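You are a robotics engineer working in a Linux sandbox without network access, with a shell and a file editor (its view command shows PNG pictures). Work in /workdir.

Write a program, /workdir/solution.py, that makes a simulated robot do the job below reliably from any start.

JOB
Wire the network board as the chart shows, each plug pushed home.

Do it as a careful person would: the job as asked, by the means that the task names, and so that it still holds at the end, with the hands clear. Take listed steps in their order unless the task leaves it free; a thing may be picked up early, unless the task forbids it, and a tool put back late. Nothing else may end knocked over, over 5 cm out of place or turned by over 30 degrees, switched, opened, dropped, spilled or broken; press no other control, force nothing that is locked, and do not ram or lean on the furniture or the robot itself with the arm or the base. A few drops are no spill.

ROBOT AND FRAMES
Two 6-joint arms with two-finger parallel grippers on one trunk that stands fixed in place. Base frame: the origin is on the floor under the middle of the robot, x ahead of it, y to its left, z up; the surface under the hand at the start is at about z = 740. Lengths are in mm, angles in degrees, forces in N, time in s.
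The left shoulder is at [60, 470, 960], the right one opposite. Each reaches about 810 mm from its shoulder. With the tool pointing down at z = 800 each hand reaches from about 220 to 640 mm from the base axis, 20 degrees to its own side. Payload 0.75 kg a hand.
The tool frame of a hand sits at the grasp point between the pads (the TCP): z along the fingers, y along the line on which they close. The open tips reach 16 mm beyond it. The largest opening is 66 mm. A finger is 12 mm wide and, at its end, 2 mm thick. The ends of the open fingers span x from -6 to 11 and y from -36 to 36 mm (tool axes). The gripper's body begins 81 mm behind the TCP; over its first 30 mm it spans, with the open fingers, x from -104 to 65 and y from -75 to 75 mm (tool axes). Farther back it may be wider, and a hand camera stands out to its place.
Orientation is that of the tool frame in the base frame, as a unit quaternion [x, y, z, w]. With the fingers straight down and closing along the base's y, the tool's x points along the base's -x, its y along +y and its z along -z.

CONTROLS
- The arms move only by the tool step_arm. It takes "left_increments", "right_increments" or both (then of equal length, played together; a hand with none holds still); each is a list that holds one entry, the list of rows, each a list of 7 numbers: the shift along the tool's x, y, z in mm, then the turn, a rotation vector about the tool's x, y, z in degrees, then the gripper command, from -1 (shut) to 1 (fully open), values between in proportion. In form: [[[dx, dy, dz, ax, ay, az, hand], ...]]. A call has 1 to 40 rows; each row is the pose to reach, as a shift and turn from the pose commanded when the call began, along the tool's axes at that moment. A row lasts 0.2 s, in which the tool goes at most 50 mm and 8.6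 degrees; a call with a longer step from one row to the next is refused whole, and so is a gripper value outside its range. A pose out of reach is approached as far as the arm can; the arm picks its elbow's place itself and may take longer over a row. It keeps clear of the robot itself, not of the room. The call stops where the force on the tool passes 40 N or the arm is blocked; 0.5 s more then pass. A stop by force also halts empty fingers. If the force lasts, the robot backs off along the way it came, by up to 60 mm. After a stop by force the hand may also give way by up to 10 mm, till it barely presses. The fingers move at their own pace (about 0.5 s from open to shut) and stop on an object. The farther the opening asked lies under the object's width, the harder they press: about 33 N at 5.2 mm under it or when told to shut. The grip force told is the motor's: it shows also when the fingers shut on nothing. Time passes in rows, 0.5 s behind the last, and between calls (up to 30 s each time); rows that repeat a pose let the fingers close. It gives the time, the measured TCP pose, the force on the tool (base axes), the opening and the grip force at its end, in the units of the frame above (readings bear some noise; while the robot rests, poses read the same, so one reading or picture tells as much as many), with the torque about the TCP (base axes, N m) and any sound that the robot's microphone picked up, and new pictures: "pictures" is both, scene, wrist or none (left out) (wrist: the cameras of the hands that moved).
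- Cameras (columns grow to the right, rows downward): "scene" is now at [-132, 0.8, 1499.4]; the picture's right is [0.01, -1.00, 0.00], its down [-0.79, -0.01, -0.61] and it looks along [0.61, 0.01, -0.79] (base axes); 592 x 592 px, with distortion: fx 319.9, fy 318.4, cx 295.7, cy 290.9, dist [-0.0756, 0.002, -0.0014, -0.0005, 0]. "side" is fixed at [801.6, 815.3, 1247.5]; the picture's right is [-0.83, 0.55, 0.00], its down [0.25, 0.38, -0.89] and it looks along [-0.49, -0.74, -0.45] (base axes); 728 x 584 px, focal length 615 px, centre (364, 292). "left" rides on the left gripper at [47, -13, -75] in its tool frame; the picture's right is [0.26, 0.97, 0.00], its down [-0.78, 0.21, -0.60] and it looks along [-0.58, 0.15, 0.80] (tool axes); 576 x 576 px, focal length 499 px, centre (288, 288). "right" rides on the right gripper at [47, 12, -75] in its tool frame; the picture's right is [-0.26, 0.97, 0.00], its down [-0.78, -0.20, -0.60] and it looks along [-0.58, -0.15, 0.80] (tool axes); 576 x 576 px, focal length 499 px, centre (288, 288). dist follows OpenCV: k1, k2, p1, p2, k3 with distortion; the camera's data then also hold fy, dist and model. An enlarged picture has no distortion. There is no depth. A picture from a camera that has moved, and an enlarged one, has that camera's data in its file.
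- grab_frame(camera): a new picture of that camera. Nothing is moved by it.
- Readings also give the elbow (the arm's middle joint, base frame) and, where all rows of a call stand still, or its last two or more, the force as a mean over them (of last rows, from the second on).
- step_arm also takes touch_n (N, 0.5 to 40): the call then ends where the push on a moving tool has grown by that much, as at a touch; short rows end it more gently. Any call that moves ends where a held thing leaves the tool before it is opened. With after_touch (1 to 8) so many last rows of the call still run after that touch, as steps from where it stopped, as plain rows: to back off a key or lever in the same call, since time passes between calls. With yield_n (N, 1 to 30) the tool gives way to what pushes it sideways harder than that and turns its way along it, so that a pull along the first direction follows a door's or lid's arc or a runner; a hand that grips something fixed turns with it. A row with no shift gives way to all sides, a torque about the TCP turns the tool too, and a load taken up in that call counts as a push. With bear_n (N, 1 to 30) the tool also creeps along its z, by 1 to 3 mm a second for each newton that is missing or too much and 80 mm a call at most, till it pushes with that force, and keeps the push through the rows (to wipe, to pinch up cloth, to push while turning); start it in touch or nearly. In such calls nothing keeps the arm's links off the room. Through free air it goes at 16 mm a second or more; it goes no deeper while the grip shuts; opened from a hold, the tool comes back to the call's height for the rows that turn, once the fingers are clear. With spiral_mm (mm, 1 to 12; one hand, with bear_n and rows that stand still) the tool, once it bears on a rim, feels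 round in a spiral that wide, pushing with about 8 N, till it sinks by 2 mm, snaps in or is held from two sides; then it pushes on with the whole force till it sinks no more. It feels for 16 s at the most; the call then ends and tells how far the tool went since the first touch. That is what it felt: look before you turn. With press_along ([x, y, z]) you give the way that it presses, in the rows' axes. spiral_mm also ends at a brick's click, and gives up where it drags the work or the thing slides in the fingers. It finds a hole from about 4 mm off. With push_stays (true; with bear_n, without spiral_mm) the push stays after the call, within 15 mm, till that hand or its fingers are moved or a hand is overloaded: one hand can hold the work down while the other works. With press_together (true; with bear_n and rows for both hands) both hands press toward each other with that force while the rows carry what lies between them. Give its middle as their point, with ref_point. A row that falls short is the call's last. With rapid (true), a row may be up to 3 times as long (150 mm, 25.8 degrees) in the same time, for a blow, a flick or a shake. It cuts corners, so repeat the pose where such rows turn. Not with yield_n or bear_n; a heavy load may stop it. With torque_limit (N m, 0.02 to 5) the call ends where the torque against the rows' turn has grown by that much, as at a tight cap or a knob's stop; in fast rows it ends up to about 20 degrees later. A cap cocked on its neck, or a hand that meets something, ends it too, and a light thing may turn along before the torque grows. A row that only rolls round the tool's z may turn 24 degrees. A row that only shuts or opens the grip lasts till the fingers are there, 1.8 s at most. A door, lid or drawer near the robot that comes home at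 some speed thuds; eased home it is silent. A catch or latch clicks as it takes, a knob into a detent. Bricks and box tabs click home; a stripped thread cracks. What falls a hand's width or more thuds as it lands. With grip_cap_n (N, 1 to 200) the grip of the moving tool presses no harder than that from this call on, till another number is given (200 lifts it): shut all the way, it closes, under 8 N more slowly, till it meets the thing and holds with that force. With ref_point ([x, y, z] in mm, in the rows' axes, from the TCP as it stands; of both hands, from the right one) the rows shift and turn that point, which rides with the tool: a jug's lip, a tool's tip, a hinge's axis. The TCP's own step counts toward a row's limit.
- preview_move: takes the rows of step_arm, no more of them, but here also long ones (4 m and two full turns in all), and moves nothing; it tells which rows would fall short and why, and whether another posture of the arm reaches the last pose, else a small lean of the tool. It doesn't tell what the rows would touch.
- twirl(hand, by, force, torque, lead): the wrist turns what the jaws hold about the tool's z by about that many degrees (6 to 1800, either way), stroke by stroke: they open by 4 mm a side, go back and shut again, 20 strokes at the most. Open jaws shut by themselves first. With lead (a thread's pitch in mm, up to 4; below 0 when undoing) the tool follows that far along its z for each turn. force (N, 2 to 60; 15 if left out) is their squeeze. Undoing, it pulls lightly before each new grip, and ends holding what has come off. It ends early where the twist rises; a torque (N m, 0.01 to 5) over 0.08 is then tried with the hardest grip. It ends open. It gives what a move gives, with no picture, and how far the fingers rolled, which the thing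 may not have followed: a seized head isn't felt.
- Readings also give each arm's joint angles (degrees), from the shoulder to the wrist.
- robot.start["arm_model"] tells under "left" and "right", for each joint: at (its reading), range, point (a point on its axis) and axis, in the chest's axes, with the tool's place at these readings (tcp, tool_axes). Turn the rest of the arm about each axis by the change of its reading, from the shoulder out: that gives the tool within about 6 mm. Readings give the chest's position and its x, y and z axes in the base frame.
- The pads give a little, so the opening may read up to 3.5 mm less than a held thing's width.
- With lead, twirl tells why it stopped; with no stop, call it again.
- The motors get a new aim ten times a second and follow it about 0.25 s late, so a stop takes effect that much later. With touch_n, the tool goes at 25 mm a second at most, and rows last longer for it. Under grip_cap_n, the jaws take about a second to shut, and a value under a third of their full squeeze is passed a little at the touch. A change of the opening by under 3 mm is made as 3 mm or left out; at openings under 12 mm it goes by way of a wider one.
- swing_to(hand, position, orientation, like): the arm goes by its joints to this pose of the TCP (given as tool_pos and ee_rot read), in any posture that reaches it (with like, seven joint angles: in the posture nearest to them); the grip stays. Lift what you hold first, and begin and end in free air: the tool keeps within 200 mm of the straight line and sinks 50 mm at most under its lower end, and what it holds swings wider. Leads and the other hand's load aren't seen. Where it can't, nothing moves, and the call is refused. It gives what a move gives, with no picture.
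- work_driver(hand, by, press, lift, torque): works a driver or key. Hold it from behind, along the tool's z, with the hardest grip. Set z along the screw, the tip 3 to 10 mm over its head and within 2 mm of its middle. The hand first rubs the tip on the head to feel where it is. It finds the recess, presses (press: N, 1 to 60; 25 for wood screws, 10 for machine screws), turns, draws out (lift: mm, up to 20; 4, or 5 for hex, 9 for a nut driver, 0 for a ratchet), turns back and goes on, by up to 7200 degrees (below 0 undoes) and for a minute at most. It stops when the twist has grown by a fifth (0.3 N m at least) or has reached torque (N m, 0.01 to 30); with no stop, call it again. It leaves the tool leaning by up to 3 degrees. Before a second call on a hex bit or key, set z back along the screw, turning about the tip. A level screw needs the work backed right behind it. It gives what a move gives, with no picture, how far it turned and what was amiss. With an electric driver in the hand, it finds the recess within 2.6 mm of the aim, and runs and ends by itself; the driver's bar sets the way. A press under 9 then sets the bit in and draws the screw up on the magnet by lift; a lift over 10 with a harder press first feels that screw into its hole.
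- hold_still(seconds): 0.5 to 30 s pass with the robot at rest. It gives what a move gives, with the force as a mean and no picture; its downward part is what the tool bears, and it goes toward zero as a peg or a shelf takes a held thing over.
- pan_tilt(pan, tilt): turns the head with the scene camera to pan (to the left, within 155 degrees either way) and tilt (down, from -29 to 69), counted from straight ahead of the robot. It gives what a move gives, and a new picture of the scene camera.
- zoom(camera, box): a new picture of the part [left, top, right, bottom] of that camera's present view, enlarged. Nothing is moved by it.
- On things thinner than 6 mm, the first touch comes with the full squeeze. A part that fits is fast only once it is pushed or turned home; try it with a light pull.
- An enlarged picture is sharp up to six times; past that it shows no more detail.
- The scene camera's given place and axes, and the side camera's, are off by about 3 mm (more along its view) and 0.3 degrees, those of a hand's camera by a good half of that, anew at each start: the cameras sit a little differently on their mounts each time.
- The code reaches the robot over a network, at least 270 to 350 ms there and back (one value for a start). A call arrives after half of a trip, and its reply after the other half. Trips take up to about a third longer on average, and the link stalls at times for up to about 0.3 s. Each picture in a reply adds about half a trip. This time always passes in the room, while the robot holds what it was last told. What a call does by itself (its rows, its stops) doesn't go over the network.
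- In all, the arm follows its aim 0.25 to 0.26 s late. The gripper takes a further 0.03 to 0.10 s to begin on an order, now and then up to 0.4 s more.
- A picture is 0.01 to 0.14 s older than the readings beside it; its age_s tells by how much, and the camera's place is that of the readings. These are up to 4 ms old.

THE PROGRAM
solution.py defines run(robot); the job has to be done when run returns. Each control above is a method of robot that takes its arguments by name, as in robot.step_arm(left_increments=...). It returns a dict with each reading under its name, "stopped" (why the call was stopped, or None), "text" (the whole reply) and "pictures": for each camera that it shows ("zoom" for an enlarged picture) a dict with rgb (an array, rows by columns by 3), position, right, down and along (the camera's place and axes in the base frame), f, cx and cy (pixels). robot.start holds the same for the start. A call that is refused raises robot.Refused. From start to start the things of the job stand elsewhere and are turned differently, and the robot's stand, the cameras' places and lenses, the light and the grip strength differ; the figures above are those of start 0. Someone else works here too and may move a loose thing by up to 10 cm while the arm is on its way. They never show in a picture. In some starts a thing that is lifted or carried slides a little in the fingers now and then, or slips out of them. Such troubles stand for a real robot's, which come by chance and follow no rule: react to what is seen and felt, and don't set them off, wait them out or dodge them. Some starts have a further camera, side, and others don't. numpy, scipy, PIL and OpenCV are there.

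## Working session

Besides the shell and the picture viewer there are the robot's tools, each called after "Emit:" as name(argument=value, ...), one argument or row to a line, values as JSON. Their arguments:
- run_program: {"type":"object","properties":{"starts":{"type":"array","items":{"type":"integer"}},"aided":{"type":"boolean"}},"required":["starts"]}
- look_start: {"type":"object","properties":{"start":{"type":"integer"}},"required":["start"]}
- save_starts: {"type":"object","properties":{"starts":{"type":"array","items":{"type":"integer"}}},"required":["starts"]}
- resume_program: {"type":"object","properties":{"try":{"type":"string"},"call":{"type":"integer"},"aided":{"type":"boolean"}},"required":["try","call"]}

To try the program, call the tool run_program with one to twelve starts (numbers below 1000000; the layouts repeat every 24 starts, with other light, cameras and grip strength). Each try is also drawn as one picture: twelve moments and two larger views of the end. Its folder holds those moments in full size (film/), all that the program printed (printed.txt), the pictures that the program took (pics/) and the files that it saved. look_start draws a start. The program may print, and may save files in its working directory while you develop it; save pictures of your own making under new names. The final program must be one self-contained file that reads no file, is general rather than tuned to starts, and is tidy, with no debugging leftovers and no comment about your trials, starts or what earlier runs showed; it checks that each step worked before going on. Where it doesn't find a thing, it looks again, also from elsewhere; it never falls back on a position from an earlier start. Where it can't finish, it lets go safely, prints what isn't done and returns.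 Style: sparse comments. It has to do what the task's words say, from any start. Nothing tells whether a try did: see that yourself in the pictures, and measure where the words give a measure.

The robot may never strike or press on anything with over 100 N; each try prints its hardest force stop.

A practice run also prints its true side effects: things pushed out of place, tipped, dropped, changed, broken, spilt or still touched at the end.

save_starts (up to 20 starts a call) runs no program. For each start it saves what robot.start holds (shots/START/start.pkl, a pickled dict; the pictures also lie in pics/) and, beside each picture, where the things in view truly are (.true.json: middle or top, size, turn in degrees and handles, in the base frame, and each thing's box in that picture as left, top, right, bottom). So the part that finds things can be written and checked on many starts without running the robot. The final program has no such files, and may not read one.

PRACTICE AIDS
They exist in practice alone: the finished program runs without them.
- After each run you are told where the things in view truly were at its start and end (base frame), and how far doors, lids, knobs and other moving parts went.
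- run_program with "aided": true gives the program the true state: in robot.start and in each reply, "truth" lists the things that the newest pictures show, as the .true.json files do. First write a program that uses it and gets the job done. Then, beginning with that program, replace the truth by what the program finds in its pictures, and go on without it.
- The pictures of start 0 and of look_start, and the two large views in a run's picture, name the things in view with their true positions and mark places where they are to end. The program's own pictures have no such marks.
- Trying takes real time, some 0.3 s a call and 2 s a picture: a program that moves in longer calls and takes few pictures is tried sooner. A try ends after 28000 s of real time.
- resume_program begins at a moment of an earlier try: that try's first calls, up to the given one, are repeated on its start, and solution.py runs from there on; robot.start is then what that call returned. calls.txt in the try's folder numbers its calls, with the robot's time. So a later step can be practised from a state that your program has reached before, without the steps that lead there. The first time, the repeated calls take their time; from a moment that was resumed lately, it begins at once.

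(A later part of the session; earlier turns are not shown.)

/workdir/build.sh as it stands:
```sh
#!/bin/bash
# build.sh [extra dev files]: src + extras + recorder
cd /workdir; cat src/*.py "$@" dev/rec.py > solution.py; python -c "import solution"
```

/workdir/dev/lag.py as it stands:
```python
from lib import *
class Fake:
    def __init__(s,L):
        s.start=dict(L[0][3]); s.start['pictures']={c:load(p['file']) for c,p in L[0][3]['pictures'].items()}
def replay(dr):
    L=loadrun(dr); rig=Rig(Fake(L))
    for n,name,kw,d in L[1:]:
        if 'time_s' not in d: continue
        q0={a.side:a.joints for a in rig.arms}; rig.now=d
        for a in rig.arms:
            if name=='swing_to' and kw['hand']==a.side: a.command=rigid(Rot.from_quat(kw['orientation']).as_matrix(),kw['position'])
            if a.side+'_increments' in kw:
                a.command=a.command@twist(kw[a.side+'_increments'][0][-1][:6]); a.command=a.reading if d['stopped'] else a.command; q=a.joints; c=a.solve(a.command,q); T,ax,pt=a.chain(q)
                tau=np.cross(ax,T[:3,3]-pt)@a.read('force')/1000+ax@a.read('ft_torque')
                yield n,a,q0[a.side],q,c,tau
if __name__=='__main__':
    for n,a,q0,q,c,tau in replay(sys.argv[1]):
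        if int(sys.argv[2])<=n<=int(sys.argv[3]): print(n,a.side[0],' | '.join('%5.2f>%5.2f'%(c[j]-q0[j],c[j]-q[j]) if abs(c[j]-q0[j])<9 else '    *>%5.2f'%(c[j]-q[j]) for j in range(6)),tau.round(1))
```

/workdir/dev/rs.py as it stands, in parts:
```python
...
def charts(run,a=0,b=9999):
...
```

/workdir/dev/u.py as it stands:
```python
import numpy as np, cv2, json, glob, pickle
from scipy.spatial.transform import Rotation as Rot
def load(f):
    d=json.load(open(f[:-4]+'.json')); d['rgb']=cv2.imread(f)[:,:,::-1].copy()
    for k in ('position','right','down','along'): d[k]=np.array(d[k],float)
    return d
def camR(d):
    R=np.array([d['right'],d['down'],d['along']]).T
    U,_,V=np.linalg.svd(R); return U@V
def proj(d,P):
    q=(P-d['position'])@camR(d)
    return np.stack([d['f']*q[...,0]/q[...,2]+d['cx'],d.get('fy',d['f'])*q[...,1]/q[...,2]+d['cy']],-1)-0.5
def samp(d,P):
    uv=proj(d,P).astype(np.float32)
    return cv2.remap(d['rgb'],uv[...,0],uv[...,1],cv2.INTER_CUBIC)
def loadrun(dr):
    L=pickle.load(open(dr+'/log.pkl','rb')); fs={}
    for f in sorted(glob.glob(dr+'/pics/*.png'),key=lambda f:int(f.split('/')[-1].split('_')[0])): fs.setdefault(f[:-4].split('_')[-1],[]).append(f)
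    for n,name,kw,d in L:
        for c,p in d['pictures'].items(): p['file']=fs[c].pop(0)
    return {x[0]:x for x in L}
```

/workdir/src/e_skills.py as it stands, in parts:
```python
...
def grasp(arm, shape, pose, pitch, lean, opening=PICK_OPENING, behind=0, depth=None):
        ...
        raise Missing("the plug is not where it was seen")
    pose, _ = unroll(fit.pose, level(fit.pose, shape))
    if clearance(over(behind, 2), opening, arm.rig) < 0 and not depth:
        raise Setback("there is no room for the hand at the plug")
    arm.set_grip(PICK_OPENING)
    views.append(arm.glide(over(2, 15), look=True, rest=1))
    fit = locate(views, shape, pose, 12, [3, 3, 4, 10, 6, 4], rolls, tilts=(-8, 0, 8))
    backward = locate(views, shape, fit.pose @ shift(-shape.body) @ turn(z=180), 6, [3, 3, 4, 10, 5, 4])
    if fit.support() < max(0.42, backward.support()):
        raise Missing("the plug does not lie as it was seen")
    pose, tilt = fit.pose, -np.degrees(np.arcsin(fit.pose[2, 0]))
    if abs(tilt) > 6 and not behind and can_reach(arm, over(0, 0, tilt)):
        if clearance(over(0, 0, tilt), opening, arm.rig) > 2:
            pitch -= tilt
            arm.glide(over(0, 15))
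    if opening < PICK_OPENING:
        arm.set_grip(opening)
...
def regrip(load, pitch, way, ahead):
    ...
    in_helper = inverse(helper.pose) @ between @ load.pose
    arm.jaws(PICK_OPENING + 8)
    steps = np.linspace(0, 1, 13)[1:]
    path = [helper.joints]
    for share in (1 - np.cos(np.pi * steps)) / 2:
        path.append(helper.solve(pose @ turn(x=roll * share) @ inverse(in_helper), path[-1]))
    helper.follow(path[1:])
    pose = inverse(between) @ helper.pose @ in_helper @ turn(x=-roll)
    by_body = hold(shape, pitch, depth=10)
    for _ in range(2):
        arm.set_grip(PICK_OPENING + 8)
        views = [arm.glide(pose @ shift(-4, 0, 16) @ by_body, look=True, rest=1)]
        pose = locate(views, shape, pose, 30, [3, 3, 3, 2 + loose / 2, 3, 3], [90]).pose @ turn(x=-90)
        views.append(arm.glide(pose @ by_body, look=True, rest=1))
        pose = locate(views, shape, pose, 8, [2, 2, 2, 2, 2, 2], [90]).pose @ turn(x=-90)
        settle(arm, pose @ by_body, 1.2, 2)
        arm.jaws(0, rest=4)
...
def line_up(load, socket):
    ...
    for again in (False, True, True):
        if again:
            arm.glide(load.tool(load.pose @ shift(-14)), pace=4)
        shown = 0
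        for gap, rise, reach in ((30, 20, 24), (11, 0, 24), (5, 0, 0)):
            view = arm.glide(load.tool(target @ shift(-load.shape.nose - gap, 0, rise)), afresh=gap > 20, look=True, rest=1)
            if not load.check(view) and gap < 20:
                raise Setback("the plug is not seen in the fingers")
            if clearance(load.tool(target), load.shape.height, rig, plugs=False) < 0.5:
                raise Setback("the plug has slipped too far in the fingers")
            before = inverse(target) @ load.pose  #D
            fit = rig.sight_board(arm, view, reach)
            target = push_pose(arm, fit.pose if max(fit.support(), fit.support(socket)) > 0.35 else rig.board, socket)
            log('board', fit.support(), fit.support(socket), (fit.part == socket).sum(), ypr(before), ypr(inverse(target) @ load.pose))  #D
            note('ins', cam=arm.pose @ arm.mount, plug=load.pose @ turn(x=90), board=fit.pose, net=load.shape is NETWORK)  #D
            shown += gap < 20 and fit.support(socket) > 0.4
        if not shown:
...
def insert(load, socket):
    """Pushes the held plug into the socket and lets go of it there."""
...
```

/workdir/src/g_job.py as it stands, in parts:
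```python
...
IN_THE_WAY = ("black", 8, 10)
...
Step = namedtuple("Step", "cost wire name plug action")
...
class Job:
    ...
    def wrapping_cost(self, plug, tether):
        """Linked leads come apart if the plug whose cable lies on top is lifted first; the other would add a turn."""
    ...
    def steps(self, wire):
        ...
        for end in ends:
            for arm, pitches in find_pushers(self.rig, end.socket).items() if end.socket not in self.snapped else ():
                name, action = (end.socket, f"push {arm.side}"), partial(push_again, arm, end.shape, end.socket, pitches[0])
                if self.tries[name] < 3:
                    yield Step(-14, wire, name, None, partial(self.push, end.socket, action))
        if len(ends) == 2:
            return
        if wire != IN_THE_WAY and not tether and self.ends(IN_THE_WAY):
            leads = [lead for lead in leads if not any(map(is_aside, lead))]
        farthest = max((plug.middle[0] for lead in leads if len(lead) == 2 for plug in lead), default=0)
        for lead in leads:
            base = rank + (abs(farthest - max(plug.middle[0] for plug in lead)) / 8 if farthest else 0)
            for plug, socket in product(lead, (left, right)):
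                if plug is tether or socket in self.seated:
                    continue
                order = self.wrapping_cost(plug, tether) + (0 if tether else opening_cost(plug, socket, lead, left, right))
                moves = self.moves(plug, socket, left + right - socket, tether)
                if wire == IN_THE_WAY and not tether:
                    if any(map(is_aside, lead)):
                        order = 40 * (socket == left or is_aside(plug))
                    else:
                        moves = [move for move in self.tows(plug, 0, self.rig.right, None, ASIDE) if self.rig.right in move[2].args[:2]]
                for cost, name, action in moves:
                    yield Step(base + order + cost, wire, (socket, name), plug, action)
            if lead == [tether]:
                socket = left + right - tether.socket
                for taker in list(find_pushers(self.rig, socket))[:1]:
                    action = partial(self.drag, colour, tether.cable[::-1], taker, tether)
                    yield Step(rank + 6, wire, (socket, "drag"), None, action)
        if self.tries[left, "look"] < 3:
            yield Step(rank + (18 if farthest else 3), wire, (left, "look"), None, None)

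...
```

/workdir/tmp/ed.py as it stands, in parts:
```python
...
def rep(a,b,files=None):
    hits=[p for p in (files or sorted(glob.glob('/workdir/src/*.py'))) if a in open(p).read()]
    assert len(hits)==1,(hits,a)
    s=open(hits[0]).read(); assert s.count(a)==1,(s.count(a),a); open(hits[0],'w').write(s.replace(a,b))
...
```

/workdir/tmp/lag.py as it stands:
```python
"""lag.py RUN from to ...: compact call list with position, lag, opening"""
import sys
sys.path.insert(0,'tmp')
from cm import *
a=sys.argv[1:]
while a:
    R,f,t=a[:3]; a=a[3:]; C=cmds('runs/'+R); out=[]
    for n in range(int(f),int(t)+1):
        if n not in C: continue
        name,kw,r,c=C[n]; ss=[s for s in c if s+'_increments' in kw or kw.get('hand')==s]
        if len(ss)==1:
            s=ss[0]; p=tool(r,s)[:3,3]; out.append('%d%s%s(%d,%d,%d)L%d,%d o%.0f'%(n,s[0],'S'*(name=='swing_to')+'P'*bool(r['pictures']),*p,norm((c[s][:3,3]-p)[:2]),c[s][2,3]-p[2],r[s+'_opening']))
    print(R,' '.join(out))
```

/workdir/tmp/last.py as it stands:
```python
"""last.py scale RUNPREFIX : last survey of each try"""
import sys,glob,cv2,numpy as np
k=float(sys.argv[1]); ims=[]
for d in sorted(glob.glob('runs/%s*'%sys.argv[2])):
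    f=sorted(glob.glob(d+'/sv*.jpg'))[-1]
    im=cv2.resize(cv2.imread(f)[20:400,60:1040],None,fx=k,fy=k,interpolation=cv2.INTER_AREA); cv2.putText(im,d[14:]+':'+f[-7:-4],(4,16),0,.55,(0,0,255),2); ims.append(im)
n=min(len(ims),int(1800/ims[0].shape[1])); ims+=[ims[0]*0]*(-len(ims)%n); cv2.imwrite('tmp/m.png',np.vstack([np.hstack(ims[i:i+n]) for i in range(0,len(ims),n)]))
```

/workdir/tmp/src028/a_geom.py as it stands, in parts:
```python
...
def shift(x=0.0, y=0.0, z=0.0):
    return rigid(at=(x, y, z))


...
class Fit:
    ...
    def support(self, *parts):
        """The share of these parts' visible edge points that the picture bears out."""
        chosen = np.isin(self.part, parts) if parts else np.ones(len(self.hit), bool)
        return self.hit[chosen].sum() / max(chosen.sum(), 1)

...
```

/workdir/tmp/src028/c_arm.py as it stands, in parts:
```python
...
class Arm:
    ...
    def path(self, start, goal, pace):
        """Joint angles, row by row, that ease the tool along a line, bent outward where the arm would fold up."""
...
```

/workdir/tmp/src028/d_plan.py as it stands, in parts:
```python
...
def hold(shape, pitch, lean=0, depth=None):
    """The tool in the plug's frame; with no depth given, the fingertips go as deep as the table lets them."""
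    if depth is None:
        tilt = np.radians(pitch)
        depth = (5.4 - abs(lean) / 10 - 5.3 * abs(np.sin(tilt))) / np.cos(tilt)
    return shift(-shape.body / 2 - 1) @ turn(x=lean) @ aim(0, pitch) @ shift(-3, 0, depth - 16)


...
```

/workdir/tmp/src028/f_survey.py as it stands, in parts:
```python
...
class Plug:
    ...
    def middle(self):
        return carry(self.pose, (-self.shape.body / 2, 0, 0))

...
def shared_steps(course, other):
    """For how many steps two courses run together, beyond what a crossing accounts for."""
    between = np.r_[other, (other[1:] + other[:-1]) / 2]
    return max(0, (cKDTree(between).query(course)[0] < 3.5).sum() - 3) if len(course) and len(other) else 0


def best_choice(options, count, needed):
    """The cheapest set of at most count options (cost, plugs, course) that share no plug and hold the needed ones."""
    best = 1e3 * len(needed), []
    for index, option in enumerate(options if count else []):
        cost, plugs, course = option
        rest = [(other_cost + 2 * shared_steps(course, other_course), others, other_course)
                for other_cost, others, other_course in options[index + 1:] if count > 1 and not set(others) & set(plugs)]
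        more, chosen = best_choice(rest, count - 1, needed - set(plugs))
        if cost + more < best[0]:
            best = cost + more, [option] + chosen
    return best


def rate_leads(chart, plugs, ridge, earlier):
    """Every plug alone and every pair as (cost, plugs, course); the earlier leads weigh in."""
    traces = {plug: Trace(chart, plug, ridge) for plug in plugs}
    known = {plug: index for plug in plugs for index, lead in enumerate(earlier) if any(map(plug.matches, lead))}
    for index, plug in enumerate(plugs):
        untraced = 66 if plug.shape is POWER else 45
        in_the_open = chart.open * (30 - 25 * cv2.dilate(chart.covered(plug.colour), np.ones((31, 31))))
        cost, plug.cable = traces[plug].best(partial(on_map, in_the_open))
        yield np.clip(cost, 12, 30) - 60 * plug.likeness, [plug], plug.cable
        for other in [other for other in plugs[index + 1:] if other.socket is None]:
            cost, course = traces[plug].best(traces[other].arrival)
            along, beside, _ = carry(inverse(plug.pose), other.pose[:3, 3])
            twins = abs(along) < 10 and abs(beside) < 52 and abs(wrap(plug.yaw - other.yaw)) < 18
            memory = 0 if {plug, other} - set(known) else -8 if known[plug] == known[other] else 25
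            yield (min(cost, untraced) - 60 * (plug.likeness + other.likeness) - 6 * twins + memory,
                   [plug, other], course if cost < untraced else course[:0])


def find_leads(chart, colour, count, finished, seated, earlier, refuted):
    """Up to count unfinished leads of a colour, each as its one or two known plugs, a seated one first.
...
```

```bash
cd /workdir && cat tmp/ed.py && cat > tmp/p20.py <<'E'
from ed import *
rep('src/f_survey.py', "- 6 * twins + memory,", "- (6 if earlier else 15) * twins + memory,")
rep('src/e_skills.py', "by_body = hold(shape, pitch, depth=10)", "by_body = shift(-1.5) @ hold(shape, pitch, depth=10)")
rep('src/e_skills.py', "plugs=False) < 0.5:", "plugs=False) < 0:")
rep('src/e_skills.py', "max(0.42, backward.support())", "max(0.42, backward.support() - 0.07)")
rep('src/g_job.py', """            leads = [lead for lead in leads if not any(map(is_aside, lead))]
""", """            leads = [lead for lead in leads if not any(map(is_aside, lead))] or leads
        elif wire == IN_THE_WAY:
            leads = [lead for lead in leads if any(map(is_aside, lead))] or leads
        wraps = {plug: self.wrapping_cost(plug, tether) for lead in leads for plug in lead if plug is not tether}
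""")
rep('src/g_job.py', "order = self.wrapping_cost(plug, tether) + (0", "order = wraps[plug] + (0")
rep('src/g_job.py', "Step(rank + (18 if farthest else 3), wire", "Step(rank + (18 + min(wraps.values()) if farthest else 3), wire")
E
PYTHONPATH=tmp python tmp/p20.py && ./build.sh && cat > tmp/v2.py <<'E'
import sys; sys.path.insert(0,'dev')
from rs import *
import lib
run,a,b=sys.argv[1],int(sys.argv[2]),int(sys.argv[3]); leads=[]
orig=lib.rate_leads
def rl(*A):
    o=list(orig(*A)); print('   ',' | '.join('c%.0f '%(c+60*sum(p.likeness for p in l))+' '.join('%d,%d'%tuple(p.middle[:2]) for p in l) for c,l,_ in o)); return o
lib.rate_leads=rl
for n,C,B,d in charts(run,a,b):
    leads=find_leads(C,'black',3,[],[],leads,[])
    print(n,' | '.join('c%.0f '%l[0].cost+' '.join('%d,%d,%d'%(*p.middle[:2],p.yaw) for p in l) for l in leads))
E
python tmp/v2.py 028_start180 0 51; python tmp/v2.py 028_start185 0 50
```

```text
import glob
def rep(a,b,files=None):
    hits=[p for p in (files or sorted(glob.glob('/workdir/src/*.py'))) if a in open(p).read()]
    assert len(hits)==1,(hits,a)
    s=open(hits[0]).read(); assert s.count(a)==1,(s.count(a),a); open(hits[0],'w').write(s.replace(a,b))
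def between(a,z,b,files=None):
    """replace from the start of a up to the start of z"""
    hits=[p for p in (files or sorted(glob.glob('/workdir/src/*.py'))) if a in open(p).read()]
    assert len(hits)==1,(hits,a)
    s=open(hits[0]).read(); assert s.count(a)==1,a; i=s.index(a); j=s.index(z,i+1) if z else len(s); open(hits[0],'w').write(s[:i]+b+s[j:])Traceback (most recent call last):
  File "/workdir/tmp/p20.py", line 2, in <module>
    rep('src/f_survey.py', "- 6 * twins + memory,", "- (6 if earlier else 15) * twins + memory,")
    ~~~^^^^^^^^^^^^^^^^^^^^^^^^^^^^^^^^^^^^^^^^^^^^^^^^^^^^^^^^^^^^^^^^^^^^^^^^^^^^^^^^^^^^^^^^^^
  File "/workdir/tmp/ed.py", line 3, in rep
    hits=[p for p in (files or sorted(glob.glob('/workdir/src/*.py'))) if a in open(p).read()]
                                                                               ~~~~^^^
FileNotFoundError: [Errno 2] No such file or directory: '-'
python3.13: can't open file '/workdir/tmp/v2.py': [Errno 2] No such file or directory
python3.13: can't open file '/workdir/tmp/v2.py': [Errno 2] No such file or directory
```

```bash
cd /workdir && sed -i -E "s/^rep\('src\/[a-z_]+\.py', /rep(/" tmp/p20.py && PYTHONPATH=tmp python tmp/p20.py && ./build.sh && cat > tmp/v2.py <<'E'
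import sys; sys.path.insert(0,'dev')
from rs import *
import lib
run,a,b=sys.argv[1],int(sys.argv[2]),int(sys.argv[3]); leads=[]
orig=lib.rate_leads
def rl(*A):
    o=list(orig(*A)); print('   ',' | '.join('c%.0f '%(c+60*sum(p.likeness for p in l))+' '.join('%d,%d'%tuple(p.middle[:2]) for p in l) for c,l,_ in o if c+60*sum(p.likeness for p in l)<65)); return o
lib.rate_leads=rl
for n,C,B,d in charts(run,a,b):
    leads=find_leads(C,'black',3,[],[],leads,[])
    print(n,' | '.join('c%.0f '%l[0].cost+' '.join('%d,%d,%d'%(*p.middle[:2],p.yaw) for p in l) for l in leads))
E
python tmp/v2.py 028_start180 0 51; python tmp/v2.py 028_start185 0 50
```

```text
    c12 345,-182 | c-4 345,-182 386,-176 | c51 345,-182 313,-197 | c36 345,-182 238,-129 | c65 345,-182 264,-196 | c41 345,-182 264,-273 | c26 386,-176 | c21 386,-176 313,-197 | c41 386,-176 264,-196 | c12 313,-197 | c27 313,-197 238,-129 | c-7 313,-197 264,-196 | c31 313,-197 264,-273 | c12 238,-129 | c31 238,-129 264,-196 | c16 238,-129 309,-328 | c36 238,-129 264,-273 | c13 264,-196 | c52 264,-196 309,-328 | c43 264,-196 264,-273 | c12 309,-328 | c35 309,-328 264,-273 | c14 264,-273
    c12 313,-197 | c27 313,-197 238,-129 | c-7 313,-197 264,-196 | c31 313,-197 264,-273 | c12 238,-129 | c31 238,-129 264,-196 | c16 238,-129 309,-328 | c36 238,-129 264,-273 | c13 264,-196 | c52 264,-196 309,-328 | c43 264,-196 264,-273 | c12 309,-328 | c35 309,-328 264,-273 | c14 264,-273
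    c17 238,-129 | c37 238,-129 264,-273 | c30 309,-328 | c47 309,-328 264,-273 | c18 264,-273
17 c-4 345,-182,100 386,-176,100 | c-7 313,-197,90 264,-196,95 | c17 238,-129,119
    c12 313,-197 | c8 313,-197 352,-222 | c52 313,-197 238,-129 | c-7 313,-197 264,-197 | c28 313,-197 307,-325 | c35 313,-197 339,-282 | c16 441,-491 | c13 441,-491 352,-222 | c32 441,-491 238,-129 | c17 441,-491 264,-197 | c42 441,-491 307,-325 | c43 441,-491 339,-282 | c12 352,-222 | c21 352,-222 238,-129 | c8 352,-222 264,-197 | c51 352,-222 247,-368 | c39 352,-222 307,-325 | c36 352,-222 339,-282 | c12 238,-129 | c55 238,-129 264,-197 | c44 238,-129 247,-368 | c12 238,-129 307,-325 | c48 238,-129 339,-282 | c12 264,-197 | c42 264,-197 247,-368 | c37 264,-197 307,-325 | c37 264,-197 339,-282 | c12 247,-368 | c60 247,-368 307,-325 | c12 307,-325 | c21 339,-282
    c20 441,-491 | c17 441,-491 352,-222 | c45 441,-491 238,-129 | c35 441,-491 307,-325 | c46 441,-491 339,-282 | c17 352,-222 | c37 352,-222 238,-129 | c46 352,-222 339,-282 | c17 238,-129 | c16 247,-368 | c30 307,-325 | c30 339,-282
    c20 441,-491 | c27 247,-368 | c42 247,-368 339,-282 | c30 307,-325 | c30 339,-282
51 c-7 313,-197,90 264,-197,95 | c37 352,-222,80 238,-129,119 | c20 441,-491,-24
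    c12 321,-151 | c40 321,-151 248,-109 | c8 321,-151 421,-157 | c-8 321,-151 362,-150 | c7 321,-151 457,-175 | c18 248,-109 | c-0 248,-109 290,-110 | c15 290,-110 | c20 290,-110 421,-157 | c18 290,-110 362,-150 | c17 290,-110 457,-175 | c12 421,-157 | c8 421,-157 362,-150 | c-8 421,-157 457,-175 | c12 362,-150 | c8 362,-150 457,-175 | c28 457,-175 | c30 368,-357 | c21 320,-357
    c18 248,-109 | c-0 248,-109 290,-110 | c15 290,-110 | c21 421,-157 | c2 421,-157 457,-175 | c30 457,-175 | c30 368,-357 | c24 368,-357 320,-357 | c30 320,-357
    c21 421,-157 | c2 421,-157 457,-175 | c30 457,-175 | c30 368,-357 | c24 368,-357 320,-357 | c30 320,-357
17 c-8 321,-151,90 362,-150,90 | c-0 248,-109,90 290,-110,90 | c2 421,-157,65 457,-175,65
    c18 248,-109 | c-0 248,-109 289,-109 | c40 248,-109 420,-157 | c42 248,-109 363,-151 | c41 248,-109 322,-150 | c35 248,-109 373,-245 | c12 289,-109 | c17 289,-109 452,-489 | c45 289,-109 420,-157 | c43 289,-109 363,-151 | c21 289,-109 373,-245 | c30 452,-489 | c17 452,-489 420,-157 | c19 452,-489 363,-151 | c21 452,-489 322,-150 | c49 452,-489 373,-245 | c12 420,-157 | c41 420,-157 363,-151 | c35 420,-157 322,-150 | c56 420,-157 272,-324 | c21 420,-157 373,-245 | c17 363,-151 | c-6 363,-151 322,-150 | c53 363,-151 272,-324 | c26 363,-151 373,-245 | c15 322,-150 | c32 322,-150 373,-245 | c22 272,-324 | c24 373,-245
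    c30 452,-489 | c20 452,-489 420,-157 | c22 452,-489 363,-151 | c23 452,-489 322,-150 | c52 452,-489 373,-245 | c22 420,-157 | c41 420,-157 363,-151 | c35 420,-157 322,-150 | c57 420,-157 272,-324 | c21 420,-157 373,-245 | c29 363,-151 | c-6 363,-151 322,-150 | c56 363,-151 272,-324 | c26 363,-151 373,-245 | c30 322,-150 | c32 322,-150 373,-245 | c30 272,-324 | c27 373,-245
    c30 452,-489 | c22 452,-489 420,-157 | c53 452,-489 373,-245 | c26 420,-157 | c30 272,-324 | c30 373,-245
50 c-0 248,-109,90 289,-109,90 | c-6 363,-151,90 322,-150,90 | c22 452,-489,-40 420,-157,65
```

```bash
cd /workdir && cat > tmp/p21.py <<'E'
from ed import *
rep("rest = [(other_cost + 2 * shared_steps(course, other_course), others, other_course)",
    "rest = [(other_cost + (2 if len(plugs + others) == 4 else 0.5) * shared_steps(course, other_course), others, other_course)")
E
PYTHONPATH=tmp python tmp/p21.py && ./build.sh && python tmp/v2.py 028_start180 0 51 | grep -v "^    " && (time (python tmp/c6.py 0 > tmp/o0 & python tmp/c6.py 1 > tmp/o1; wait)) 2>&1 | grep real; sort -n tmp/o0 tmp/o1 | cut -c1-140
```

```text
17 c-4 345,-182,100 386,-176,100 | c-7 313,-197,90 264,-196,95 | c17 238,-129,119
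51 c-7 313,-197,90 264,-197,95 | c17 441,-491,-24 352,-222,80 | c20 238,-129,119
real	2m44.874s
0 tow bF 0 (437,-161,95) p30 -> [ 460. -495.  -45.] | (5, 'plug in left') gN 30 yF:27 gF:27
1 tow bF 1 (464,-134,115) p-15 -> [ 460. -495.  -25.] | (5, 'plug in left') gN 31 yF:27 gF:27
2 tow bF 0 (444,-164,90) p30 -> [ 460. -495.  -45.] | (5, 'plug in left') gN 30 yF:15 gF:27
3 tow bF 0 (457,-219,110) p30 -> [ 440. -510.  -45.] | (4, 'plug in left') yF 35 yN:27 gN:15
4 tow bF 0 (449,-214,90) p30 -> [ 440. -510.  -45.] | (5, 'plug in left') gN 30 
5 tow bF 0 (453,-186,95) p30 -> [ 440. -495.  -45.] | (5, 'plug in left') gN 31 
6 tow bF 2 (448,-137,95) p30 -> [ 460. -495.  -45.] | (5, 'plug in left') gN 45 yF:12 gN:15 gF:15
7 tow bF 1 (471,-183,85) p10 -> [ 440. -510.  -45.] | (5, 'tow') gN 32 
8 tow bF 2 (437,-195,115) p-30 -> [ 460. -495.  -25.] | (5, 'plug in left') gN 31 
9 tow bF 1 (439,-124,119) p0 -> [ 440. -510.  -45.] | (4, 'plug in left') yF 36 yN:27 gN:15
10 tow bF 2 (440,-190,95) p30 -> [ 460. -495.  -45.] | (5, 'plug in left') gN 31 
11 tow bF 1 (457,-219,100) p10 -> [ 440. -510.  -45.] | (5, 'plug in left') gN 32 
12 tow bN 1 (515,-535,165) p20 -> [ 460. -495.  -45.] | (5, 'look') - 33 yF:15 gF:27
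13 tow bF 1 (426,-158,90) p0 -> [ 460. -495.  -25.] | (5, 'plug in left') gN 31 
14 tow bF 0 (463,-44,65) p30 -> [ 440. -495.  -45.] | (4, 'plug in left') yF 35 gN:15 gF:27
15 tow bF 1 (441,-173,95) p30 -> [ 460. -495.  -45.] | (4, 'plug in left') yF 35 yN:27 gN:15 gF:15
16 tow bF 0 (438,-193,75) p30 -> [ 460. -495.  -45.] | (5, 'plug in left') gN 30 
17 tow bF 1 (452,-173,65) p30 -> [ 440. -495.  -45.] | (5, 'plug in left') gN 30 gF:27
18 tow bF 0 (463,-196,65) p30 -> [ 440. -510.  -45.] | (5, 'plug in left') gN 30 yF:15 yN:15 gF:27
19 tow bF 1 (435,-183,75) p40 -> [ 440. -495.  -45.] | (5, 'plug in left') gN 31 
20 tow bF 1 (436,-135,105) p30 -> [ 440. -510.  -45.] | (4, 'plug in left') yF 35 gN:15 gF:27
21 tow bN 2 (520,-537,165) p20 -> [ 460. -495.  -45.] | (5, 'look') - 33 gF:27
22 tow bF 2 (507,-215,115) p-15 -> [ 440. -495.  -45.] | (5, 'plug in left') gN 30 yN:12 yF:27 gF:27
23 tow bF 1 (465,-237,90) p30 -> [ 440. -510.  -45.] | (5, 'plug in left') gN 31 
```

```bash
cd /workdir && ./build.sh && rm -rf tmp/src029 && cp -r src tmp/src029 && grep -c "4, 5, 9, 11} <=" solution.py
```

```text
0
```

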